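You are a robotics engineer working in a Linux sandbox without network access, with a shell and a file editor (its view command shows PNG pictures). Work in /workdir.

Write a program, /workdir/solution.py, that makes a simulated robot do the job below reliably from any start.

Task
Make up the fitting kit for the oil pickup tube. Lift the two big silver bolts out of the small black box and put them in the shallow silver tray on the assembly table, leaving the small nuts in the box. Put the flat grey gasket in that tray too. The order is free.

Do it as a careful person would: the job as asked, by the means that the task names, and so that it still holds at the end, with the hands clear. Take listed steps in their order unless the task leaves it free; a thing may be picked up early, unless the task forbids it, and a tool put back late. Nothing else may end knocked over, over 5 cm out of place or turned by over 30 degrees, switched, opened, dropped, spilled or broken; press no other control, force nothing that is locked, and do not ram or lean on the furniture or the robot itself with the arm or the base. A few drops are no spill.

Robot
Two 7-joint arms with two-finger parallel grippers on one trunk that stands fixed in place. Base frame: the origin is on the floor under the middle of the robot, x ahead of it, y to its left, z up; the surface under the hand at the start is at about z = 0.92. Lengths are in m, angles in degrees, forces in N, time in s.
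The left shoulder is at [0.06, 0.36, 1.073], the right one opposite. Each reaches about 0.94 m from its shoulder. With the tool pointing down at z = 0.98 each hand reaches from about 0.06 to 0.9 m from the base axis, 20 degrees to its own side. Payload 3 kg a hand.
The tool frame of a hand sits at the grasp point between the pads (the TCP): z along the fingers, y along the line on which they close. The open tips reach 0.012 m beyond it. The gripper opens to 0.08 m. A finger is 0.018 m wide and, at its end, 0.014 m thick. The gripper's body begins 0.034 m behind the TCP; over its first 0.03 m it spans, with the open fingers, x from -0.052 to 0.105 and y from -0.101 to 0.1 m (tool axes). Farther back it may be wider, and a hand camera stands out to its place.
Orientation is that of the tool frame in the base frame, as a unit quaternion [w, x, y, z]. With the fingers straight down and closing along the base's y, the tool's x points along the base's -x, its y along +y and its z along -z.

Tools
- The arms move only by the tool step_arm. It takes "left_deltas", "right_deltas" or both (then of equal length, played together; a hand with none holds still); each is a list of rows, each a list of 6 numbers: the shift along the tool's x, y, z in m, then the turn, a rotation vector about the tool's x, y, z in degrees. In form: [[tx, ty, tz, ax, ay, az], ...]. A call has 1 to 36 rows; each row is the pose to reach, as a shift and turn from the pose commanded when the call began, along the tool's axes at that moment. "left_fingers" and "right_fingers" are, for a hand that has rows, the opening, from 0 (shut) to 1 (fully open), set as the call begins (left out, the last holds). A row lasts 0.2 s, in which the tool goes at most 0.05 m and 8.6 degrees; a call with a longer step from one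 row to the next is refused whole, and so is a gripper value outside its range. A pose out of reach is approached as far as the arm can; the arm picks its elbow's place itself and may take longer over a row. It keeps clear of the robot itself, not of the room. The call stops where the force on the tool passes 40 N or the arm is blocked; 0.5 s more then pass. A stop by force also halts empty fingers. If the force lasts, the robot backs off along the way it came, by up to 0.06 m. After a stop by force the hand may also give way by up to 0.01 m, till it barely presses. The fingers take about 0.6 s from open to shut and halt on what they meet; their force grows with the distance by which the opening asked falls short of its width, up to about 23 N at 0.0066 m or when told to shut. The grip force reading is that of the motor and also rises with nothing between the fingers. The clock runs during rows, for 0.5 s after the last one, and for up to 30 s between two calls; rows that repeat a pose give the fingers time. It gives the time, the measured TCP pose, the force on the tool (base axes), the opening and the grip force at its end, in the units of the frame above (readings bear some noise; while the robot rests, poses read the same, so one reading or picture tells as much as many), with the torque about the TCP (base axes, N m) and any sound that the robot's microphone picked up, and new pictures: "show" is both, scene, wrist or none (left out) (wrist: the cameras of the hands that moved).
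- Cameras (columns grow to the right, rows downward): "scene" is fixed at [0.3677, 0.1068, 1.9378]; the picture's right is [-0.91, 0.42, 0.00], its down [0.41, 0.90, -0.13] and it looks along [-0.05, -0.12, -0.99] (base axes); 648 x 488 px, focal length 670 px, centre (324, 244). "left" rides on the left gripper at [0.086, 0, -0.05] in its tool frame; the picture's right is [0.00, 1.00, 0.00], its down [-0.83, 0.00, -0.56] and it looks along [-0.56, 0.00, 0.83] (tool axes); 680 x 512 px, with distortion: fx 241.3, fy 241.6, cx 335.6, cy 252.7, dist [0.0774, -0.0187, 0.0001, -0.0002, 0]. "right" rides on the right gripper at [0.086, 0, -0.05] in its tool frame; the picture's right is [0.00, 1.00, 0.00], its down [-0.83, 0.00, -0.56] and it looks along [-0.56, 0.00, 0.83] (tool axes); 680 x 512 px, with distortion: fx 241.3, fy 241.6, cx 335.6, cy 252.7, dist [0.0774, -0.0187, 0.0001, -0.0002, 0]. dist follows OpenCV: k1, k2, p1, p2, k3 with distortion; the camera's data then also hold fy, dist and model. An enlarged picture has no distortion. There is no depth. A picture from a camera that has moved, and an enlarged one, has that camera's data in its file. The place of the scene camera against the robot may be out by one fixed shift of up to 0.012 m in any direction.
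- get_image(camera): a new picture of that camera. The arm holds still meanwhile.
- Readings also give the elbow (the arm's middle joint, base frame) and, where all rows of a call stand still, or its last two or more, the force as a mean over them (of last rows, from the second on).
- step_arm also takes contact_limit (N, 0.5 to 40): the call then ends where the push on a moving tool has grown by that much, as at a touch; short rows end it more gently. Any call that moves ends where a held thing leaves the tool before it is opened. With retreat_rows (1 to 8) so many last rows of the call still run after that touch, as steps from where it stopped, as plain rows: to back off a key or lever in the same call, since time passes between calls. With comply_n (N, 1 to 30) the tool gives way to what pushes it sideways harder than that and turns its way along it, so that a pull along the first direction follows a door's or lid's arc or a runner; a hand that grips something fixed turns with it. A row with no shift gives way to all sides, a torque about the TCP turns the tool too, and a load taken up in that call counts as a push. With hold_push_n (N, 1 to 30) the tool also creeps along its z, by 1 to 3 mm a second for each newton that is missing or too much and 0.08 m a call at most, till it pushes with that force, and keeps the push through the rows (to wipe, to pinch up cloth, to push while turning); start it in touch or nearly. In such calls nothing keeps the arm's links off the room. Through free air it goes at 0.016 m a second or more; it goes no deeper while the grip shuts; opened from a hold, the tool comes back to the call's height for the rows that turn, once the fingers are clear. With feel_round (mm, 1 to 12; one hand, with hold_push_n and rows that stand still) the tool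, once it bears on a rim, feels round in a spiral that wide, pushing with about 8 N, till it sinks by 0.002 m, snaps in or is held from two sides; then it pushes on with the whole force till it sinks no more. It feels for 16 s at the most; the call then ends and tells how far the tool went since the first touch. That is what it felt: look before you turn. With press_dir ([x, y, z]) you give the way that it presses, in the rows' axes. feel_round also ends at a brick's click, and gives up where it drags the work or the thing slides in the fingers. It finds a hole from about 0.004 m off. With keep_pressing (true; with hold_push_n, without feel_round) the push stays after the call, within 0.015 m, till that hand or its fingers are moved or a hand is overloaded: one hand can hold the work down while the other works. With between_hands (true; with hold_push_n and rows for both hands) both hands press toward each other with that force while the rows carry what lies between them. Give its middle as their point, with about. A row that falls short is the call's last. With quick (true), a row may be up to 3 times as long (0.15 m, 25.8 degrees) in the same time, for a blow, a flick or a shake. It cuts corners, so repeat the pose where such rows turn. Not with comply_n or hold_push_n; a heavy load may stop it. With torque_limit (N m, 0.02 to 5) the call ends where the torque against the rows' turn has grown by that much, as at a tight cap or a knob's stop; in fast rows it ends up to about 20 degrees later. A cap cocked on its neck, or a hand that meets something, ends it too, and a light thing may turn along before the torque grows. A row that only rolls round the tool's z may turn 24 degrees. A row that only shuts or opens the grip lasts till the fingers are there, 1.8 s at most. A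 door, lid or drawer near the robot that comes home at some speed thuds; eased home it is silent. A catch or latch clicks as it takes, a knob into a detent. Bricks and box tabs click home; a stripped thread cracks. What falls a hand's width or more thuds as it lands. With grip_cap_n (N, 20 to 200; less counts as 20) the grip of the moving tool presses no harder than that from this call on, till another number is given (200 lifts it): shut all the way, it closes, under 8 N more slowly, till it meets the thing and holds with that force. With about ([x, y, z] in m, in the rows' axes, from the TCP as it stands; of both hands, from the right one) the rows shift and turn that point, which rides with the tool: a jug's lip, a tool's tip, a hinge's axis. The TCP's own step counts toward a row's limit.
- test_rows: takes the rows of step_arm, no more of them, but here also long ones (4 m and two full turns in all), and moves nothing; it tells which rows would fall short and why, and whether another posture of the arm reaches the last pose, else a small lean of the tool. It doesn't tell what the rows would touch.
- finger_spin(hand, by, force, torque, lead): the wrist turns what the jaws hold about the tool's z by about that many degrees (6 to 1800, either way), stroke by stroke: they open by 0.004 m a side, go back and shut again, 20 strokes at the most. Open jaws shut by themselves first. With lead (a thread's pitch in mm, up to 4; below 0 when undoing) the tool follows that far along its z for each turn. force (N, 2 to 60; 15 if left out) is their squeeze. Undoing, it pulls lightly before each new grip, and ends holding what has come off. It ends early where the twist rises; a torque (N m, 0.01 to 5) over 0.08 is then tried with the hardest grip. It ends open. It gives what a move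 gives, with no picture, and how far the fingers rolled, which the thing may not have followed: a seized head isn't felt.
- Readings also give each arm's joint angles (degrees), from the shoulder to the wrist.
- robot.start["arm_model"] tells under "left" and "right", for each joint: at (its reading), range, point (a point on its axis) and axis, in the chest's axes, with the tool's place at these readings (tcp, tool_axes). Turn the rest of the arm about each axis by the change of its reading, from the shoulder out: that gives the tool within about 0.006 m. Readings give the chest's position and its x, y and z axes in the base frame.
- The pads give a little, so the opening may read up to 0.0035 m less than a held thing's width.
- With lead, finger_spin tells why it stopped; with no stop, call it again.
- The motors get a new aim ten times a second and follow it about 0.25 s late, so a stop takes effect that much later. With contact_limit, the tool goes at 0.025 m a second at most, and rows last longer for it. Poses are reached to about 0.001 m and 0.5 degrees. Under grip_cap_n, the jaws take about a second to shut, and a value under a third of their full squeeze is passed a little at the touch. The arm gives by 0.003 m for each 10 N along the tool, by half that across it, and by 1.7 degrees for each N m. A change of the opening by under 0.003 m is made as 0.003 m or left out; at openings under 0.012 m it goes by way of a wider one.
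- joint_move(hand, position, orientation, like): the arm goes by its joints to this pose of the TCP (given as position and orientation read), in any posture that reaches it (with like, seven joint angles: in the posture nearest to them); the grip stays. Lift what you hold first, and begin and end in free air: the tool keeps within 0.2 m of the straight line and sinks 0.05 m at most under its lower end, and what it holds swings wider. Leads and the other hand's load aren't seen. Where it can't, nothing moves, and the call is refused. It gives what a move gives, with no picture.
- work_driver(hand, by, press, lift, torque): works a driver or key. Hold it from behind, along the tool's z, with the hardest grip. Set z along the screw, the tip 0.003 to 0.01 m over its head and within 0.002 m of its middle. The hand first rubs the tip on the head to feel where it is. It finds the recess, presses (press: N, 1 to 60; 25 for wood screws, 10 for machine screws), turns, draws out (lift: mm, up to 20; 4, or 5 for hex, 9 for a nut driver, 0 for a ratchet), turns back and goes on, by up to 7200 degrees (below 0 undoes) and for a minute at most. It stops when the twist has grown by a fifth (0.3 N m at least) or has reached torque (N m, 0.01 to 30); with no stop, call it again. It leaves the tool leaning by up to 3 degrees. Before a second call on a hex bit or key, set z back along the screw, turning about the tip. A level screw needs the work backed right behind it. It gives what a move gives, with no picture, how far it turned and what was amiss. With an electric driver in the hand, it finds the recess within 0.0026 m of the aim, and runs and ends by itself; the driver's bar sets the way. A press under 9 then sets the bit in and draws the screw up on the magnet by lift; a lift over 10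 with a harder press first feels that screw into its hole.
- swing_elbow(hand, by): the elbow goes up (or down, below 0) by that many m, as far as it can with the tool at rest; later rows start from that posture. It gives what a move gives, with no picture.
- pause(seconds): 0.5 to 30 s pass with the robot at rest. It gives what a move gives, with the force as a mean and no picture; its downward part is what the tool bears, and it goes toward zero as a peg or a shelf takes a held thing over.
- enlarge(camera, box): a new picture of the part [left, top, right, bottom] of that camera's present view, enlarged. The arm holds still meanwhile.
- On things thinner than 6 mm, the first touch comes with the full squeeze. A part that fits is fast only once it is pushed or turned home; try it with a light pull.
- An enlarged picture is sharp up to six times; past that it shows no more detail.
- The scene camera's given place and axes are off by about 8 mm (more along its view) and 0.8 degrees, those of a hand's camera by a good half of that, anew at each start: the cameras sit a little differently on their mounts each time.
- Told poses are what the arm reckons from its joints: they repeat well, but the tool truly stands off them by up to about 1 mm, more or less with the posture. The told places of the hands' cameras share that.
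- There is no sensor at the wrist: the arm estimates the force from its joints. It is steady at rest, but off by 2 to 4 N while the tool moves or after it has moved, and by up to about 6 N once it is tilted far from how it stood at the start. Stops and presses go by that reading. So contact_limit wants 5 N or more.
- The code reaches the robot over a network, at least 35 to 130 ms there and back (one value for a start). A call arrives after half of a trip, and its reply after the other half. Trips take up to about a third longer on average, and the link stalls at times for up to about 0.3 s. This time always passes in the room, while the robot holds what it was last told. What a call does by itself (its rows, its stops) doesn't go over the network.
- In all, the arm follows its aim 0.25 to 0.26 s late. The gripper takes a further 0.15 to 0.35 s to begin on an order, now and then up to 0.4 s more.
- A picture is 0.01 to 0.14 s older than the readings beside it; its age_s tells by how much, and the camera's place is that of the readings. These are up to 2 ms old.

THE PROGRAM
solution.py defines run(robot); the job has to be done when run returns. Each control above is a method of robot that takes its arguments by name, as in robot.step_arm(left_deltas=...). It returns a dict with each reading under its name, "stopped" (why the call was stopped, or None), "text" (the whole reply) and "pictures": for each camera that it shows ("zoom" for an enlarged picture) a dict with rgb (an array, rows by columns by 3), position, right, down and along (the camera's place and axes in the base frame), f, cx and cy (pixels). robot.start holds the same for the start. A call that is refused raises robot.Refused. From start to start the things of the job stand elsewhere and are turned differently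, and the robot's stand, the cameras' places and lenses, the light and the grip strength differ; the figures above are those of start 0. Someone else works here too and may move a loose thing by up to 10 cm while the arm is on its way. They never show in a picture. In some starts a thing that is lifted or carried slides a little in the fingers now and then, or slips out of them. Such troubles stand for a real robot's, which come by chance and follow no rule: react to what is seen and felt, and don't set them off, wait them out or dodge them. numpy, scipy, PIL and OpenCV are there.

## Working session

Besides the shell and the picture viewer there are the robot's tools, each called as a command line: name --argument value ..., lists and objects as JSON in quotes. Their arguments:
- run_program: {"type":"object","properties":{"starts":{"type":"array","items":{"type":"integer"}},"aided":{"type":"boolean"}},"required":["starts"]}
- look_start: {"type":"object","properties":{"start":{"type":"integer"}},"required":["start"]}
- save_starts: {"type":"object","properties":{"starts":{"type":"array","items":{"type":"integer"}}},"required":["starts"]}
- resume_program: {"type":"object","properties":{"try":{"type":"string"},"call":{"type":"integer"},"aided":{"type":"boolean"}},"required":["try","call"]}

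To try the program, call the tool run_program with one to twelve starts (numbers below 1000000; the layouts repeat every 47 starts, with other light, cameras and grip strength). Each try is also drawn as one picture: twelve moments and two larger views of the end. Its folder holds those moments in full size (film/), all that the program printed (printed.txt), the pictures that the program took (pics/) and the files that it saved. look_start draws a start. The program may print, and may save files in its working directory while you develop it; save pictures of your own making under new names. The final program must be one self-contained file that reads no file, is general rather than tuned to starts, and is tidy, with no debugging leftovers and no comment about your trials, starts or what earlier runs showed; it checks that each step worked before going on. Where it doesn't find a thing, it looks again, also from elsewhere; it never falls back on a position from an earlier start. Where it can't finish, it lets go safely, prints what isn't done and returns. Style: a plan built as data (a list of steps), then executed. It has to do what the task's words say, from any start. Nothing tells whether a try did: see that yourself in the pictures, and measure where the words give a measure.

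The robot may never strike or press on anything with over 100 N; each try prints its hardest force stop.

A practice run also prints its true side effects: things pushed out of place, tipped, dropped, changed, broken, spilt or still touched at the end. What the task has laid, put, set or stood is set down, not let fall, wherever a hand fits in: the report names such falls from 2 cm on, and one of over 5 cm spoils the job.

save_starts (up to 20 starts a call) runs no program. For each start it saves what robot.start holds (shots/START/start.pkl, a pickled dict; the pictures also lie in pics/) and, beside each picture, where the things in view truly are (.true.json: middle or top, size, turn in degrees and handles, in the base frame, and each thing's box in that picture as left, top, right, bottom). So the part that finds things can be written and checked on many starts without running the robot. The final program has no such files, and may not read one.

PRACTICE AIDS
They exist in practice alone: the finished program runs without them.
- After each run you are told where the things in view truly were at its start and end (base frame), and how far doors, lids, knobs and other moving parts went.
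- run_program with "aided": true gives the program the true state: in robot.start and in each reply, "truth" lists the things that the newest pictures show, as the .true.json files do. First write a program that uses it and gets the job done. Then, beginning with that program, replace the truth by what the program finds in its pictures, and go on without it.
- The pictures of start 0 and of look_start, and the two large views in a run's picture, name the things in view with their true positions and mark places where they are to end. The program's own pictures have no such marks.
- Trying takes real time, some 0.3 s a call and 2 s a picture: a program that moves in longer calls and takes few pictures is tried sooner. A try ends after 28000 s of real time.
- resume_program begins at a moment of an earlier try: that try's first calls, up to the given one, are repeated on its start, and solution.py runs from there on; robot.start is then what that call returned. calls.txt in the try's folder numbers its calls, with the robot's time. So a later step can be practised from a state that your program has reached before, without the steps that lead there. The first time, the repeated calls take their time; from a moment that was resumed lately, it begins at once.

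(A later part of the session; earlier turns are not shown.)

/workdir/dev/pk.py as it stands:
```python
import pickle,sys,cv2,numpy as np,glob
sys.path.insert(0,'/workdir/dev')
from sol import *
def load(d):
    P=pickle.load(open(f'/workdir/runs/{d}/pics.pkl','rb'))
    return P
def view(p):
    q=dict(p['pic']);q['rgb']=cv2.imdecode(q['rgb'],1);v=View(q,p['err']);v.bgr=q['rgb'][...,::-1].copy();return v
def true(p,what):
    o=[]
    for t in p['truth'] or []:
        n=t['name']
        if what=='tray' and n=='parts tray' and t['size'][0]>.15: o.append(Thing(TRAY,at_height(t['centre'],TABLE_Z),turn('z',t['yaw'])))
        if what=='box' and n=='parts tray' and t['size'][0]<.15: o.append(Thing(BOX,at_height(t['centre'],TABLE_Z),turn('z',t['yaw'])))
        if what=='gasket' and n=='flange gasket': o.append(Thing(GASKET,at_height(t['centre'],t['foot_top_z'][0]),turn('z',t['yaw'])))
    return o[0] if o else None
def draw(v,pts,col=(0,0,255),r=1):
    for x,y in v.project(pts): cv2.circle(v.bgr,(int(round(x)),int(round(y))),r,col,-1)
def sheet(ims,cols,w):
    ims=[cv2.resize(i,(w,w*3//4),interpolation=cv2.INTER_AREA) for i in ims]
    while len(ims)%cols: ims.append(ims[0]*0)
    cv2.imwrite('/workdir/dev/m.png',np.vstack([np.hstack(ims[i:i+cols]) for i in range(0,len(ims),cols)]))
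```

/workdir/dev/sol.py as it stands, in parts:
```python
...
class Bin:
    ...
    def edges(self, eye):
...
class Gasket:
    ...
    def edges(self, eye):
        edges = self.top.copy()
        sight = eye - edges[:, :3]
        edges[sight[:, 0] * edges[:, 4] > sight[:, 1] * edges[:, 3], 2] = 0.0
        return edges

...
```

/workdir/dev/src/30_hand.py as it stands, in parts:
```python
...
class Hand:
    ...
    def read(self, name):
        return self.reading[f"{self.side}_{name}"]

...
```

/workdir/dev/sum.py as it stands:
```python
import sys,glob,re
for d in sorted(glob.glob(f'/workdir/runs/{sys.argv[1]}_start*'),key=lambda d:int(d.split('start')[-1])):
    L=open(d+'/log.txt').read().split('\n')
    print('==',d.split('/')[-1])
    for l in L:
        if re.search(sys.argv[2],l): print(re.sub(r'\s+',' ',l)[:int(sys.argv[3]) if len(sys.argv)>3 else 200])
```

```bash
cd /workdir/dev && ls ../runs | tail -20; ls ../runs/014_start5; cut -c1-230 ../runs/014_start5/log.txt
```

```text
009_start3
010_start16
010_start2
010_start3
011_start16
011_start17
011_start2
011_start22
011_start3
012_start16
012_start2
012_start22
012_start3
013_start0
013_start10
013_start24
014_start25
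014_start28
014_start35
014_start5
calls.txt
film
film.png
log.txt
pics
pics.pkl
printed.txt
solution.py
1 PIC 0 right B[0.315,0.08,0.947]/-90/0 B[0.365,0.02,0.947]/-90/0 G[0.678,-0.12,0.921]/123/0 T[0.544,-0.063,0.935]/-6/0 X[0.34,0.05,0.947]/-90/0
   > mount_error pic0 [ 0.5044 -0.1903  1.1914]  0.080 = [[-0.0015  0.0011  0.0067] 0.588]  (1.1s)
2 PIC 1 left B[0.315,0.08,0.947]/-90/0 B[0.365,0.02,0.947]/-90/0 G[0.678,-0.12,0.921]/123/0 T[0.544,-0.063,0.935]/-6/0 X[0.34,0.05,0.947]/-90/0
   > mount_error pic1 [0.6135 0.1638 1.2168]  0.080 = [[-0.0026  0.0011  0.0003] 0.586]  (1.0s)
3 4.8 r 9  [0.3805, -0.5001, 1.22] j7 -13.8 F [1.3, -0.7, -1.4] w 0.08 0.0 
4 7.6 l 11  [0.3791, 0.4997, 1.2199] j7 -13.1 F [0.7, -1.0, 0.2] w 0.08 0.1 
5 PIC 2 scene B[0.315,0.08,0.947]/-90/0 B[0.365,0.02,0.947]/-90/0 G[0.678,-0.12,0.921]/123/0 T[0.544,-0.063,0.935]/-6/0
   > candidates  box [pic2] [0.55 0.   0.92] [0.35 0.42] = [[0.3285,0.0525,0.92]/89/0:0.51 [0.5135,-0.062,0.92]/173/0:0.34 [0.267,-0.1135,0.92]/89/0:0.26 [0.2715,0.3775,0.92]/-3/0:0.25]  (0.5s)
   > candidates  tray [pic2] [0.55 0.   0.92] [0.35 0.42] = [[0.533,-0.061,0.92]/173/0:0.51 [0.6925,-0.105,0.92]/89/0:0.29]  (0.6s)
   > candidates  gasket [pic2] [0.55 0.   0.92] [0.35 0.42] = [[0.6676,-0.1179,0.92]/122/0:0.79 [0.8356,0.2275,0.92]/94/0:0.52 [0.7712,-0.1456,0.92]/85/0:0.42 [0.7737,-0.1085,0.92]/88/0:0.38]  (0.4s)
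6 12.8 r 15  [0.323, 0.0452, 1.0883] j7 -5.2 F [0.0, -0.3, -0.3] w 0.08 0.0 
7 PIC 3 right B[0.315,0.08,0.947]/-90/0 B[0.365,0.02,0.947]/-90/0 G[0.678,-0.12,0.921]/123/0 T[0.544,-0.063,0.935]/-6/0 X[0.34,0.05,0.947]/-90/0
   > candidates  box [pic3] [0.3285 0.0525 0.92  ] 0.075 = [[0.34,0.05,0.92]/89/0:0.44 [0.3395,-0.006,0.92]/90/0:0.14]  (0.3s)
   > inspect  box [0.3285 0.0525 0.92  ] = [[0.34,0.05,0.92]/89/0:0.44]  (16.6s)
8 15.8 r 6  [0.5182, -0.0698, 1.09] j7 -0.3 F [-0.7, -1.5, -1.2] w 0.08 0.1 
9 PIC 4 right B[0.315,0.08,0.947]/-90/0 B[0.365,0.02,0.947]/-90/0 G[0.678,-0.12,0.921]/123/0 T[0.544,-0.063,0.935]/-6/0 X[0.34,0.05,0.947]/-90/0
   > candidates  tray [pic4] [ 0.533 -0.061  0.92 ] 0.075 = [[0.544,-0.065,0.92]/174/0:0.49]  (0.3s)
   > inspect  tray [ 0.533 -0.061  0.92 ] = [[0.544,-0.065,0.92]/174/0:0.49]  (9.5s)
10 18.1 r 5  [0.699, -0.1069, 1.0883] j7 2.6 F [-0.1, -0.9, -1.5] w 0.08 0.0 
11 PIC 5 right B[0.315,0.08,0.947]/-90/0 B[0.365,0.02,0.947]/-90/0 G[0.678,-0.12,0.921]/123/0 T[0.544,-0.063,0.935]/-6/0
   > candidates  gasket [pic5] [ 0.6676 -0.1179  0.92  ] 0.075 = [[0.6788,-0.12,0.92]/123/0:0.69 [0.6064,-0.0791,0.924]/84/0:0.18 [0.6904,-0.146,0.92]/104/0:0.15 [0.676,-0.0584,0.92]/62/0:0.12]  (0.2s)
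   > inspect  gasket [ 0.6676 -0.1179  0.92  ] = [[0.6788,-0.12,0.92]/123/0:0.69]  (9.3s)
12 20.8 r 5  [0.5425, -0.1014, 1.2006] j7 13.5 F [-1.5, -0.7, 1.3] w 0.08 0.0 
13 PIC 6 right B[0.315,0.08,0.947]/-90/0 B[0.365,0.02,0.947]/-90/0 G[0.678,-0.12,0.921]/123/0 T[0.544,-0.063,0.935]/-6/0 X[0.34,0.05,0.947]/-90/0
14 22.9 r 3  [0.517, -0.0052, 1.2012] j7 23.8 F [-1.4, -0.9, -1.0] w 0.08 0.1 
15 PIC 7 right B[0.315,0.08,0.947]/-90/0 B[0.365,0.02,0.947]/-90/0 G[0.678,-0.12,0.921]/123/0 T[0.544,-0.063,0.935]/-6/0 X[0.34,0.05,0.947]/-90/0
   > table_edge [pic6 pic7] [ 0.6788 -0.12    0.92  ] = [0.6288,-0.1936,0.92]/-0/0:0.79  (1.8s)
   > overhang_stance right [0.6788,-0.12,0.92]/123/0:0.69 [0.6288,-0.1936,0.92]/-0/0:0.79 = None  (0.0s)
   > slide_route right = [[ 0.6788 -0.12    0.9337] yaw 123 open 0.018 merit 0.0000 [ 0.6689 -0.1539  0.9337] yaw 123 open 0.018 merit 0.0000 [ 0.6689 -0.1539  0.9337] yaw 90 open 0.018 merit 0.0000 [ 0.6688 -0.1839  0.9337] yaw 9
16 30.1 r 14  [0.6785, -0.119, 1.03] j7 -97.0 F [0.1, -0.5, -0.7] w 0.08 0.1 
17 35.9 r 6  [0.6786, -0.1194, 1.0296] j7 -96.8 F [-0.5, -1.5, -2.1] w 0.017 0.1 
18 37.3 r 4  [0.6782, -0.1198, 0.9751] j7 -95.9 F [1.2, -2.4, -0.3] w 0.017 0.0 
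19 PIC 8 right B[0.315,0.08,0.947]/-90/0 B[0.365,0.02,0.947]/-90/0 G[0.678,-0.12,0.921]/123/0 T[0.544,-0.063,0.935]/-6/0
   > confirm  gasket pic8 = True [0.6786,-0.1206,0.92]/123/0:0.74 (0.1s)
20 39.7 r 8 c [0.6787, -0.1199, 0.9388] j7 -94.8 F [-0.1, -1.6, -0.1] w 0.017 0.2 
21 41.9 r 7 c [0.6795, -0.1208, 0.9344] j7 -94.7 F [0.6, -1.3, 0.6] w 0.017 0.2 stopped in row 7 (right hand): the force on the tool changed by as much as was asked; the commanded pose now lies on the row's line, as far along as t
22 43.1 r 3  [0.6796, -0.1206, 0.9342] j7 -94.4 F [1.0, -2.4, 6.6] w 0.017 0.0 
23 44.7 r 5  [0.6689, -0.1521, 0.9344] j7 -98.0 F [0.4, 0.9, 6.8] w 0.0168 0.0 
24 46.5 r 5  [0.669, -0.1551, 0.9344] j7 -66.5 F [2.1, -1.0, 6.6] w 0.017 0.3 
25 48.0 r 4  [0.6688, -0.1826, 0.9344] j7 -69.4 F [-0.8, 1.9, 4.9] w 0.017 0.6 
   > overhang_stance right [0.6682,-0.182,0.92]/90/0:0.00 [0.6288,-0.1936,0.92]/-0/0:0.79 = [ 0.6682 -0.2066  0.9215] yaw -90 open 0.050 merit 0.0050  (0.0s)
   > overhang_stance right [0.6682,-0.182,0.92]/90/0:0.00 [0.6288,-0.1936,0.92]/-0/0:0.79 = [ 0.6682 -0.2066  0.9215] yaw -90 open 0.050 merit 0.0050  (0.0s)
26 50.0 r 7  [0.6689, -0.1841, 1.0257] j7 -70.6 F [1.0, -0.4, -0.8] w 0.017 0.0 
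27 50.8 r 1  [0.6682, -0.1828, 1.0306] j7 -70.8 F [-1.4, -1.9, -0.7] w 0.017 0.0 
28 55.6 r 21  [0.6688, -0.2039, 1.0298] j7 84.0 F [0.3, -0.3, -1.1] w 0.017 0.0 
29 56.9 r 3  [0.6681, -0.2062, 1.03] j7 102.6 F [1.1, -1.3, -1.7] w 0.017 0.1 
30 59.1 r 6  [0.668, -0.2065, 1.03] j7 102.5 F [1.7, -1.4, -1.7] w 0.05 0.1 
31 60.5 r 4  [0.6681, -0.2063, 0.9744] j7 102.2 F [-1.8, -0.3, -0.1] w 0.05 0.1 
32 PIC 9 right B[0.315,0.08,0.947]/-90/0 B[0.365,0.02,0.947]/-90/0 G[0.672,-0.181,0.921]/110/0 T[0.544,-0.063,0.935]/-6/0
   > confirm  gasket pic9 = True [0.674,-0.18,0.92]/110/0:0.67 (0.1s)
   > overhang_stance right [0.674,-0.18,0.92]/110/0:0.67 [0.6681,-0.1909,0.92]/0/0:0.77 = None  (0.0s)
   > overhang_stance right [0.674,-0.18,0.92]/110/0:0.67 [0.6681,-0.1909,0.92]/0/0:0.77 = None  (0.0s)
   > slide_route right = [[ 0.674  -0.18    0.9337] yaw 110 open 0.018 merit 0.0000 [ 0.6703 -0.1509  0.9337] yaw 90 open 0.018 merit 0.0000 [ 0.6703 -0.1509  0.9337] yaw 90 open 0.018 merit 0.0000 [ 0.6703 -0.1809  0.9337] yaw 90
33 64.1 r 4  [0.6681, -0.207, 1.0309] j7 102.8 F [0.6, -2.0, -1.4] w 0.05 0.0 
34 68.7 r 20  [0.673, -0.1848, 1.0296] j7 -51.9 F [-1.1, -1.8, 0.9] w 0.05 0.1 
35 70.3 r 5  [0.6744, -0.1802, 1.0297] j7 -89.3 F [-1.0, -1.2, -0.4] w 0.05 0.0 
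36 73.9 r 6  [0.6744, -0.1801, 1.0296] j7 -89.2 F [-1.0, -1.0, -0.3] w 0.0181 0.0 
37 75.3 r 4  [0.6735, -0.1798, 0.9758] j7 -88.9 F [-0.2, -2.0, -1.3] w 0.0181 0.1 
38 PIC 10 right B[0.315,0.08,0.947]/-90/0 B[0.365,0.02,0.947]/-90/0 G[0.672,-0.181,0.921]/110/0 T[0.544,-0.063,0.935]/-6/0
   > confirm  gasket pic10 = True [0.6729,-0.1817,0.92]/110/0:0.71 (0.1s)
39 77.8 r 8 c [0.6728, -0.1821, 0.9379] j7 -88.3 F [-1.2, -1.8, -0.1] w 0.0181 0.1 
40 80.0 r 7 c [0.6736, -0.1811, 0.9343] j7 -87.7 F [-0.2, -1.8, 0.2] w 0.0181 0.0 stopped in row 7 (right hand): the force on the tool changed by as much as was asked; the commanded pose now lies on the row's line, as far along as
41 81.2 r 3  [0.6735, -0.1816, 0.9341] j7 -87.7 F [-1.9, -1.7, 7.4] w 0.0181 0.1 
42 82.6 r 4  [0.6704, -0.1523, 0.9341] j7 -66.4 F [0.1, -4.9, 8.7] w 0.0181 0.0 
43 83.4 r 1  [0.6704, -0.1504, 0.9341] j7 -66.5 F [-0.9, -3.1, 6.4] w 0.0181 0.0 
44 84.8 r 4  [0.6698, -0.1789, 0.9344] j7 -69.4 F [0.5, 0.6, 6.1] w 0.0181 0.1 
   > overhang_stance right [0.669,-0.1792,0.92]/91/0:0.00 [0.6681,-0.1909,0.92]/0/0:0.77 = [ 0.6692 -0.2037  0.9215] yaw -89 open 0.050 merit 0.0050  (0.0s)
   > overhang_stance right [0.669,-0.1792,0.92]/91/0:0.00 [0.6681,-0.1909,0.92]/0/0:0.77 = [ 0.6692 -0.2037  0.9215] yaw -89 open 0.050 merit 0.0050  (0.0s)
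45 86.9 r 7  [0.6697, -0.1799, 1.0253] j7 -70.7 F [-0.5, -1.4, -0.9] w 0.0181 0.1 
46 87.7 r 1  [0.6702, -0.1791, 1.0308] j7 -70.6 F [0.2, -1.6, -1.5] w 0.0181 0.0 
47 92.3 r 20  [0.6686, -0.2012, 1.0294] j7 83.7 F [-0.8, -0.7, -2.1] w 0.0181 0.0 
48 93.5 r 3  [0.6701, -0.2033, 1.0302] j7 103.0 F [0.6, 0.6, -0.9] w 0.0181 0.0 
49 95.8 r 6  [0.67, -0.2032, 1.0302] j7 102.4 F [-0.3, -0.9, -0.4] w 0.05 0.0 
50 97.2 r 4  [0.6693, -0.2032, 0.9751] j7 102.3 F [-1.1, -1.4, -0.5] w 0.05 0.1 
51 PIC 11 right B[0.315,0.08,0.947]/-90/0 B[0.365,0.02,0.947]/-90/0 G[0.67,-0.178,0.921]/94/0 T[0.544,-0.063,0.935]/-6/0
   > confirm  gasket pic11 = True [0.6709,-0.1777,0.92]/94/0:0.69 (0.1s)
   > overhang_stance right [0.6709,-0.1777,0.92]/94/0:0.69 [0.669,-0.1907,0.92]/0/0:0.76 = [ 0.6727 -0.2057  0.9215] yaw -86 open 0.050 merit 0.0050  (0.0s)
52 98.4 r 2  [0.6722, -0.2057, 0.9711] j7 98.4 F [0.2, -1.5, -1.7] w 0.05 0.1 
53 101.0 r 10 c [0.6728, -0.2058, 0.9213] j7 98.7 F [0.4, -1.3, 0.0] w 0.05 0.0 
54 103.9 r 6  [0.6729, -0.2058, 0.9215] j7 98.7 F [0.5, -1.3, -0.1] w 0.0361 16.4 
55 104.9 r 2  [0.6729, -0.2061, 0.9375] j7 98.4 F [0.9, -1.4, -1.8] w 0.0361 15.9 
56 106.1 r 3  [0.6732, -0.1762, 0.9373] j7 101.7 F [-0.8, -2.2, -1.5] w 0.0359 16.5 
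   > leaving_stance right = [ 0.572  -0.0682  0.9362] yaw -6 open 0.044 merit 0.0051  (0.3s)
57 107.6 r 3  [0.6729, -0.1766, 0.9697] j7 101.3 F [0.4, -2.2, -1.5] w 0.0361 16.8 
58 110.2 r 10  [0.5722, -0.068, 0.9702] j7 38.4 F [0.7, -1.4, -0.2] w 0.0359 16.4 
59 PIC 12 right B[0.315,0.08,0.947]/-90/0 B[0.365,0.02,0.947]/-90/0 G[0.544,-0.066,0.97]/175/0 T[0.544,-0.063,0.935]/-6/0 X[0.34,0.05,0.947]/-90/0
   > watch_load  pic12 = [0.0286,-0.0,0.0005]/97/178:0.60  (0.3s)
   > confirm  tray pic12 = True [0.5323,-0.062,0.92]/173/0:0.24 (0.2s)
60 112.9 r 4  [0.5593, -0.0653, 0.97] j7 38.6 F [0.6, -1.5, -0.5] w 0.0347 17.1 
61 114.8 r 6 c [0.5606, -0.0654, 0.941] j7 39.0 F [0.2, -1.1, -0.2] w 0.0347 16.8 
62 116.8 r 7 c [0.5609, -0.0651, 0.9366] j7 39.1 F [0.6, -1.9, 0.8] w 0.0347 16.6 stopped in row 7 (right hand): the force on the tool changed by as much as was asked; the commanded pose now lies on the row's line, as far along as
63 119.0 r 6  [0.561, -0.065, 0.9368] j7 39.4 F [-0.3, -1.4, -0.9] w 0.0437 0.0 
64 121.0 r 7  [0.561, -0.0661, 1.03] j7 37.5 F [-0.8, -1.9, -0.9] w 0.0437 0.0 
65 122.7 r 5  [0.5614, -0.0444, 1.0896] j7 0.9 F [0.9, -1.1, -1.4] w 0.0437 0.1 
66 PIC 13 right B[0.315,0.08,0.947]/-90/0 B[0.365,0.02,0.947]/-90/0 G[0.529,-0.064,0.925]/174/0 T[0.544,-0.061,0.935]/-6/0 X[0.34,0.05,0.947]/-90/0
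   > candidates  gasket [pic13] [ 0.5329 -0.062   0.9352] 0.075 = [[0.5294,-0.0641,0.924]/174/0:0.82 [0.5151,-0.006,0.92]/174/0:0.25]  (0.2s)
   > inspect  gasket [ 0.5329 -0.062   0.9352] = [[0.5294,-0.0641,0.924]/174/0:0.82]  (6.5s)
67 125.0 r 7  [0.3354, 0.0455, 1.0907] j7 -3.1 F [0.5, -2.4, -0.1] w 0.0437 0.0 
68 PIC 14 right B[0.315,0.08,0.947]/-90/0 B[0.365,0.02,0.947]/-90/0 G[0.529,-0.064,0.925]/174/0 T[0.544,-0.061,0.935]/-6/0 X[0.34,0.05,0.947]/-90/0
   > candidates  box [pic14] [0.34 0.05 0.92] 0.075 = [[0.3405,0.05,0.92]/90/0:0.46 [0.34,-0.004,0.92]/92/0:0.14]  (0.3s)
   > inspect  box [0.34 0.05 0.92] = [[0.3405,0.05,0.92]/90/0:0.46]  (8.8s)
69 126.4 r 2  [0.3915, 0.0623, 1.0595] j7 -4.3 F [0.6, -2.1, -1.2] w 0.0437 0.1 
70 PIC 15 right B[0.315,0.08,0.947]/-90/0 B[0.365,0.02,0.947]/-90/0 G[0.529,-0.064,0.925]/174/0 T[0.544,-0.061,0.935]/-6/0 X[0.34,0.05,0.947]/-90/0
71 127.6 r 2  [0.3339, 0.1016, 1.0603] j7 3.3 F [0.3, -2.0, -0.4] w 0.0437 0.1 
72 PIC 16 right B[0.315,0.08,0.947]/-90/0 B[0.365,0.02,0.947]/-90/0 G[0.529,-0.064,0.925]/174/0 T[0.544,-0.061,0.935]/-6/0 X[0.34,0.05,0.947]/-90/0
   > candidates  first bolt [pic15 pic16] [0.3405 0.05   0.92  ] 0.075 = [[0.3649,0.0196,0.948]/7/0:0.53 [0.3151,0.0798,0.948]/6/0:0.48 [0.4057,0.1004,0.9295]/86/99:0.18 [0.3987,0.0086,0.9295]/-90/99:0.17]  (1.0s)
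   > inspect  first bolt [0.3405 0.05   0.92  ] = [[0.3649,0.0196,0.948]/7/0:0.53 [0.3151,0.0798,0.948]/6/0:0.48]  (10.2s)
   > bolt_stance right = [0.3649 0.0196 0.9645] yaw 50 open 0.026 merit 0.0053  (0.0s)
73 130.0 r 3  [0.3648, 0.0201, 1.0301] j7 -2.2 F [-1.1, -2.3, 0.9] w 0.0437 0.0 
74 132.8 r 6  [0.365, 0.02, 1.0301] j7 -2.1 F [-1.7, -1.2, 0.9] w 0.0277 0.1 
75 134.2 r 3  [0.3648, 0.0197, 0.9986] j7 -0.5 F [1.1, -1.5, -0.1] w 0.0277 0.0 
76 PIC 17 right B[0.315,0.08,0.947]/-90/0 B[0.365,0.02,0.947]/-90/0 G[0.529,-0.064,0.925]/174/0 T[0.544,-0.061,0.935]/-6/0 X[0.34,0.05,0.947]/-90/0
   > confirm  first bolt pic17 = True [0.3647,0.02,0.948]/10/0:0.61 (0.1s)
77 135.4 r 2  [0.3648, 0.0198, 0.9949] j7 -0.4 F [-0.7, -2.3, -0.1] w 0.0277 0.2 
78 137.5 r 7 c [0.3645, 0.0199, 0.9636] j7 0.1 F [0.2, -0.2, 0.9] w 0.0277 0.0 
79 140.5 r 6  [0.3647, 0.0203, 0.9647] j7 0.1 F [0.1, -0.6, -1.2] w 0.0113 17.5 
   > leaving_stance right = [ 0.585  -0.044   0.9647] yaw -7 open 0.019 merit 0.0016  (0.3s)
80 142.2 r 4  [0.3645, 0.0201, 1.023] j7 -1.8 F [-0.2, -1.6, -2.3] w 0.0113 17.5 
81 143.4 r 3  [0.427, 0.0015, 1.0239] j7 9.6 F [-0.8, -1.3, -0.6] w 0.0113 17.7 
82 144.4 r 2  [0.4268, 0.0014, 0.9988] j7 10.6 F [0.4, -2.6, -0.9] w 0.0113 17.2 
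83 146.4 r 7  [0.5853, -0.0432, 0.9985] j7 40.0 F [0.9, -1.6, -1.4] w 0.0113 17.9 
84 PIC 18 right B[0.315,0.08,0.947]/-90/0 B[0.586,-0.044,0.981]/-148/1 G[0.529,-0.064,0.925]/174/0 T[0.544,-0.061,0.935]/-6/0 X[0.34,0.05,0.947]/-90/0
   > watch_load  pic18 = [-0.0215,0.002,0.0313]/-174/172:0.33  (0.5s)
   > confirm  tray pic18 = True [0.5405,-0.0607,0.92]/175/0:0.27 (0.1s)
85 148.2 r 2  [0.593, -0.0415, 0.9991] j7 40.3 F [-0.7, -2.1, -2.0] w 0.0113 17.1 
86 150.1 r 6 c [0.5924, -0.0409, 0.9691] j7 40.8 F [0.3, -1.2, -0.8] w 0.0113 17.0 
87 152.2 r 7 c [0.5928, -0.0418, 0.9648] j7 40.7 F [-0.1, -1.0, 0.3] w 0.0113 18.1 stopped in row 7 (right hand): the force on the tool changed by as much as was asked; the commanded pose now lies on the row's line, as far along a
88 154.2 r 6  [0.5928, -0.0418, 0.9648] j7 40.7 F [-0.4, -0.9, -0.3] w 0.0193 0.1 
89 155.8 r 5  [0.5926, -0.042, 1.0295] j7 39.9 F [0.0, -1.7, -1.8] w 0.0193 0.0 
90 157.6 r 5  [0.5924, -0.0699, 1.0598] j7 -1.8 F [-0.7, -0.5, -1.5] w 0.0193 0.1 
91 PIC 19 right B[0.315,0.08,0.947]/-90/0 B[0.593,-0.043,0.947]/-148/0 G[0.529,-0.064,0.925]/174/0 T[0.545,-0.061,0.935]/-6/0 X[0.34,0.05,0.947]/-90/0
92 158.8 r 2  [0.5547, -0.0109, 1.0594] j7 6.0 F [0.3, -2.1, -0.7] w 0.0193 0.0 
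93 PIC 20 right B[0.315,0.08,0.947]/-90/0 B[0.593,-0.043,0.947]/-148/0 G[0.529,-0.064,0.925]/174/0 T[0.545,-0.061,0.935]/-6/0 X[0.34,0.05,0.947]/-90/0
   > candidates  first bolt [pic19 pic20] [ 0.5405 -0.0607  0.92  ] 0.075 = [[0.5929,-0.0419,0.948]/3/0:0.50 [0.5989,-0.0773,0.9335]/-85/99:0.18 [0.5055,-0.0045,0.9295]/171/99:0.17 [0.5303,-0.0201,0.9335]/167/99:0.17]  (1.0s)
   > inspect  first bolt [ 0.5925 -0.0418  0.9481] = [[0.5929,-0.0419,0.948]/3/0:0.50]  (14.1s)
94 161.6 r 5  [0.3916, 0.0629, 1.0616] j7 -4.3 F [-0.1, -1.9, 0.0] w 0.0193 0.0 
95 PIC 21 right B[0.315,0.08,0.947]/-90/0 B[0.593,-0.043,0.947]/-148/0 G[0.529,-0.064,0.925]/174/0 T[0.545,-0.061,0.935]/-6/0 X[0.34,0.05,0.947]/-90/0
96 162.8 r 2  [0.3343, 0.1016, 1.0598] j7 3.3 F [0.0, -2.3, -1.8] w 0.0193 0.1 
97 PIC 22 right B[0.315,0.08,0.947]/-90/0 B[0.593,-0.043,0.947]/-148/0 G[0.529,-0.064,0.925]/174/0 T[0.545,-0.061,0.935]/-6/0 X[0.34,0.05,0.947]/-90/0
   > candidates  second bolt [pic21 pic22] [0.3405 0.05   0.92  ] 0.075 = [[0.3149,0.0798,0.948]/1/0:0.48 [0.4057,0.1016,0.9295]/85/99:0.20 [0.2999,0.0176,0.948]/-8/0:0.19 [0.3971,0.0086,0.9295]/-85/99:0.17]  (1.0s)
   > inspect  second bolt [0.3151 0.0798 0.948 ] = [[0.3149,0.0798,0.948]/1/0:0.48]  (14.6s)
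   > bolt_stance right = [0.3149 0.0798 0.9645] yaw 40 open 0.022 merit 0.0048  (0.0s)
98 165.0 r 2  [0.3147, 0.08, 1.03] j7 17.3 F [-0.8, -0.9, -1.3] w 0.0193 0.1 
99 166.8 r 6  [0.3147, 0.0801, 1.0301] j7 17.3 F [0.0, -1.3, -2.2] w 0.0223 0.1 
100 168.0 r 3  [0.3143, 0.0801, 0.9993] j7 19.3 F [0.9, -2.0, -1.4] w 0.0223 0.1 
101 PIC 23 right B[0.315,0.08,0.947]/-90/0 B[0.593,-0.043,0.947]/-148/0 G[0.529,-0.064,0.925]/174/0 T[0.545,-0.061,0.935]/-6/0 X[0.34,0.05,0.947]/-90/0
   > confirm  second bolt pic23 = True [0.3147,0.08,0.948]/47/0:0.58 (0.1s)
102 169.3 r 2  [0.3143, 0.0799, 0.9953] j7 19.0 F [-0.4, -0.6, 0.1] w 0.0223 0.0 
103 171.4 r 7 c [0.3152, 0.0795, 0.9637] j7 21.2 F [-0.1, -3.0, -2.2] w 0.0223 0.0 
104 174.0 r 6  [0.3153, 0.0796, 0.9637] j7 21.2 F [0.0, -2.9, -2.2] w 0.0115 17.3 
   > leaving_stance right = [ 0.4931 -0.0323  0.9637] yaw -5 open 0.019 merit 0.0010  (0.3s)
105 175.7 r 4  [0.315, 0.0796, 1.0237] j7 18.3 F [0.1, -1.8, -1.1] w 0.0115 17.9 
106 177.5 r 6  [0.4251, 0.011, 1.022] j7 32.3 F [-0.8, -0.7, -1.7] w 0.0115 18.1 
107 178.5 r 2  [0.4247, 0.011, 0.9976] j7 33.5 F [-1.2, -1.3, -1.2] w 0.0115 17.1 
108 180.0 r 4  [0.4929, -0.0322, 0.9977] j7 43.6 F [-1.0, -0.9, -1.6] w 0.0115 17.1 
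109 PIC 24 right B[0.493,-0.033,0.981]/-134/0 B[0.593,-0.043,0.947]/-148/0 G[0.529,-0.064,0.925]/174/0 T[0.545,-0.061,0.935]/-6/0 X[0.34,0.05,0.947]/-90/0
   > watch_load  pic24 = [0.0001,-0.0004,0.0154]/6/177:0.53  (0.4s)
   > confirm  tray pic24 = True [0.5454,-0.063,0.92]/173/0:0.30 (0.1s)
110 181.8 r 2  [0.4997, -0.0335, 0.9972] j7 43.2 F [-0.7, -0.9, -0.9] w 0.0115 17.2 
111 183.6 r 6 c [0.498, -0.0336, 0.9688] j7 44.1 F [-0.4, -0.9, 0.0] w 0.0115 17.9 
112 185.7 r 7 c [0.4987, -0.0328, 0.9638] j7 44.2 F [-0.5, -1.3, -0.5] w 0.0115 17.7 stopped in row 7 (right hand): the force on the tool changed by as much as was asked; the commanded pose now lies on the row's line, as far along
113 187.9 r 6  [0.4985, -0.0339, 0.9639] j7 44.1 F [-0.8, -1.0, -0.6] w 0.0195 0.2 
114 189.5 r 5  [0.4986, -0.0333, 1.0301] j7 42.4 F [-1.0, -2.4, -0.6] w 0.0195 0.1 
115 191.2 r 5  [0.597, -0.0733, 1.0601] j7 -1.1 F [-0.1, -0.4, -2.4] w 0.0195 0.1 
116 PIC 25 right B[0.498,-0.034,0.947]/-134/0 B[0.593,-0.043,0.947]/-148/0 G[0.529,-0.064,0.925]/174/0 T[0.545,-0.061,0.935]/-6/0 X[0.34,0.05,0.947]/-90/0
117 192.3 r 2  [0.5602, -0.0122, 1.0589] j7 6.7 F [0.8, -2.4, -1.2] w 0.0195 0.1 
118 PIC 26 right B[0.498,-0.034,0.947]/-134/0 B[0.593,-0.043,0.947]/-148/0 G[0.529,-0.064,0.925]/174/0 T[0.545,-0.061,0.935]/-6/0 X[0.34,0.05,0.947]/-90/0
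   > candidates  second bolt [pic25 pic26] [ 0.5454 -0.063   0.92  ] 0.075 = [[0.4984,-0.0346,0.948]/20/0:0.42 [0.6206,-0.1,0.9295]/-92/99:0.23 [0.5454,-0.0228,0.9335]/0/99:0.20 [0.524,-0.0202,0.9335]/169/99:0.19]  (1.2s)
   > inspect  second bolt [ 0.4984 -0.0328  0.9481] = [[0.4984,-0.0346,0.948]/20/0:0.42]  (12.8s)
119 194.7 r 2  [0.5316, -0.0722, 1.0892] j7 -0.1 F [0.1, -1.5, -1.7] w 0.0195 0.2 
120 PIC 27 right B[0.498,-0.034,0.947]/-134/0 B[0.593,-0.043,0.947]/-148/0 G[0.529,-0.064,0.925]/174/0 T[0.545,-0.061,0.935]/-6/0 X[0.34,0.05,0.947]/-90/0
   > candidates  tray [pic27] [ 0.5454 -0.063   0.92  ] 0.075 = [[0.5429,-0.0625,0.92]/174/0:0.44 [0.5394,-0.132,0.92]/-0/0:0.13]  (0.3s)
   > inspect  tray [ 0.5454 -0.063   0.92  ] = [[0.5429,-0.0625,0.92]/174/0:0.44]  (7.8s)
121 196.2 r 2  [0.5758, -0.0418, 1.0611] j7 2.4 F [-0.3, -3.1, -0.7] w 0.0195 0.1 
122 PIC 28 right B[0.498,-0.034,0.947]/-134/0 B[0.593,-0.043,0.947]/-148/0 G[0.529,-0.064,0.925]/174/0 T[0.545,-0.061,0.935]/-6/0 X[0.34,0.05,0.947]/-90/0
   > confirm  gasket pic28 = True [0.5291,-0.064,0.924]/174/0:0.79 (0.1s)
   > confirm  first bolt pic28 = True [0.5928,-0.0427,0.948]/62/0:0.55 (0.1s)
   > confirm  second bolt pic28 = True [0.4983,-0.0346,0.948]/14/0:0.54 (0.1s)
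123 200.0 r 14  [0.3801, -0.5002, 1.2208] j7 -16.6 F [-1.4, -0.5, -1.1] w 0.0195 0.0 
```

```bash
cd /workdir && python3 -c "
import json
for t in json.load(open('shots/5/pics/000_scene.true.json')): print({k:v for k,v in t.items() if k!='box'})
" | cut -c1-330; nproc
```

```text
2Traceback (most recent call last):
  File "<string>", line 3, in <module>
    for t in json.load(open('shots/5/pics/000_scene.true.json')): print({k:v for k,v in t.items() if k!='box'})
                                                                                        ^^^^^^^
AttributeError: 'str' object has no attribute 'items'
```

View /workdir/start0/pics/000_scene.png

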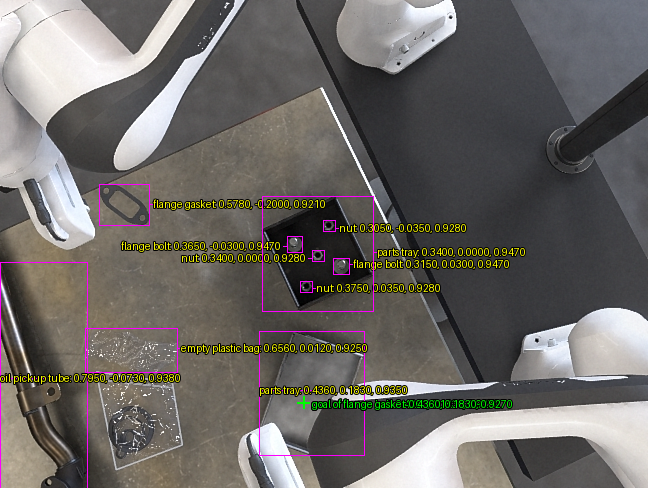

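```bash
cd /workdir/dev && cat > t1.py <<'E'
from pk import *
ims=[]
for d,ids in (('014_start5',(12,18,24)),('014_start25',None),('014_start35',None)):
    P=load(d)
    if ids is None:
        import re
        ids=[int(m) for m in re.findall(r'watch_load\s+pic(\d+)',open(f'/workdir/runs/{d}/log.txt').read())][:3]
    for i in ids:
        v=view(P[i]);t=true(P[i],'tray')
        if t: draw(v,t.edges(v.eye)[0],(0,255,0),1)
        ims.append(v.bgr)
sheet(ims,3,600)
E
python3 t1.py; python3 sum.py 014 'confirm  tray|watch_load|inspect  tray|PRINT' 150
```

```text
== 014_start5
 > inspect tray [ 0.533 -0.061 0.92 ] = [[0.544,-0.065,0.92]/174/0:0.49] (9.5s)
 > watch_load pic12 = [0.0286,-0.0,0.0005]/97/178:0.60 (0.3s)
 > confirm tray pic12 = True [0.5323,-0.062,0.92]/173/0:0.24 (0.2s)
 > watch_load pic18 = [-0.0215,0.002,0.0313]/-174/172:0.33 (0.5s)
 > confirm tray pic18 = True [0.5405,-0.0607,0.92]/175/0:0.27 (0.1s)
 > watch_load pic24 = [0.0001,-0.0004,0.0154]/6/177:0.53 (0.4s)
 > confirm tray pic24 = True [0.5454,-0.063,0.92]/173/0:0.30 (0.1s)
 > inspect tray [ 0.5454 -0.063 0.92 ] = [[0.5429,-0.0625,0.92]/174/0:0.44] (7.8s)
== 014_start25
 > inspect tray [ 0.6005 -0.164 0.92 ] = [[0.602,-0.1555,0.92]/138/0:0.53] (9.4s)
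PRINT put the gasket in the tray: the hand met something on its way down to the gasket
 > watch_load pic14 = [0.0232,-0.0003,0.001]/107/179:0.60 (0.4s)
 > confirm tray pic14 = True [0.602,-0.1557,0.92]/137/0:0.30 (0.1s)
 > watch_load pic20 = [-0.0146,-0.0018,0.0344]/-175/176:0.29 (0.5s)
 > confirm tray pic20 = True [0.6008,-0.1549,0.92]/138/0:0.41 (0.1s)
 > watch_load pic26 = [-0.013,-0.007,0.0256]/-96/163:0.17 (0.4s)
 > confirm tray pic26 = True [0.6042,-0.1556,0.92]/137/0:0.36 (0.1s)
 > inspect tray [ 0.6042 -0.1556 0.92 ] = [[0.6027,-0.1551,0.92]/138/0:0.47] (7.2s)
== 014_start28
 > inspect tray [0.6175 0.179 0.92 ] = [[0.6085,0.191,0.92]/44/0:0.44] (20.7s)
PRINT put the gasket in the tray: the gasket is no longer where it was
PRINT put the gasket in the tray: the hand met something on its way down to the gasket
PRINT put the gasket in the tray: the hand met something on its way down to the gasket
PRINT put the gasket in the tray: the hand met something on its way down to the gasket
PRINT Not done: put the gasket in the tray
 > watch_load pic29 = [0.0085,0.0014,0.0242]/6/133:0.30 (0.3s)
 > confirm tray pic29 = True [0.6074,0.191,0.92]/44/0:0.42 (0.1s)
 > watch_load pic35 = [0.0091,-0.0036,0.0155]/-27/149:0.24 (0.6s)
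 > confirm tray pic35 = True [0.6066,0.1908,0.92]/44/0:0.42 (0.2s)
 > inspect tray [0.6066 0.1908 0.92 ] = [[0.6086,0.1913,0.92]/44/0:0.44] (8.5s)
PRINT check the kit: the hand met something on its way down to the gasket
 > inspect tray [0.6086 0.1913 0.92 ] = [[0.6091,0.1918,0.92]/43/0:0.44] (24.4s)
PRINT check the kit: the hand met something on its way down to the gasket
 > inspect tray [0.6091 0.1918 0.92 ] = [[0.6091,0.1918,0.92]/43/0:0.44] (31.7s)
PRINT check the kit: the hand met something on its way down to the gasket
 > inspect tray [0.6091 0.1918 0.92 ] = [[0.6086,0.1918,0.92]/43/0:0.44] (27.0s)
PRINT check the kit: the hand met something on its way down to the gasket
PRINT Not done: check the kit
== 014_start35
 > inspect tray [ 0.518 -0.214 0.92 ] = [[0.5075,-0.2015,0.92]/3/0:0.44] (11.0s)
 > watch_load pic12 = [0.0264,-0.0,0.0018]/92/178:0.66 (0.2s)
 > confirm tray pic12 = True [0.5118,-0.2026,0.92]/3/0:0.27 (0.1s)
 > watch_load pic18 = [-0.0071,0.0081,0.0174]/156/153:0.22 (0.3s)
 > confirm tray pic18 = True [0.5086,-0.2002,0.92]/2/0:0.31 (0.1s)
 > watch_load pic24 = [0.0013,0.0002,0.0158]/-153/179:0.47 (0.6s)
 > confirm tray pic24 = True [0.5097,-0.2004,0.92]/3/0:0.36 (0.1s)
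 > inspect tray [ 0.5097 -0.2004 0.92 ] = [[0.5092,-0.2004,0.92]/3/0:0.46] (7.6s)
```

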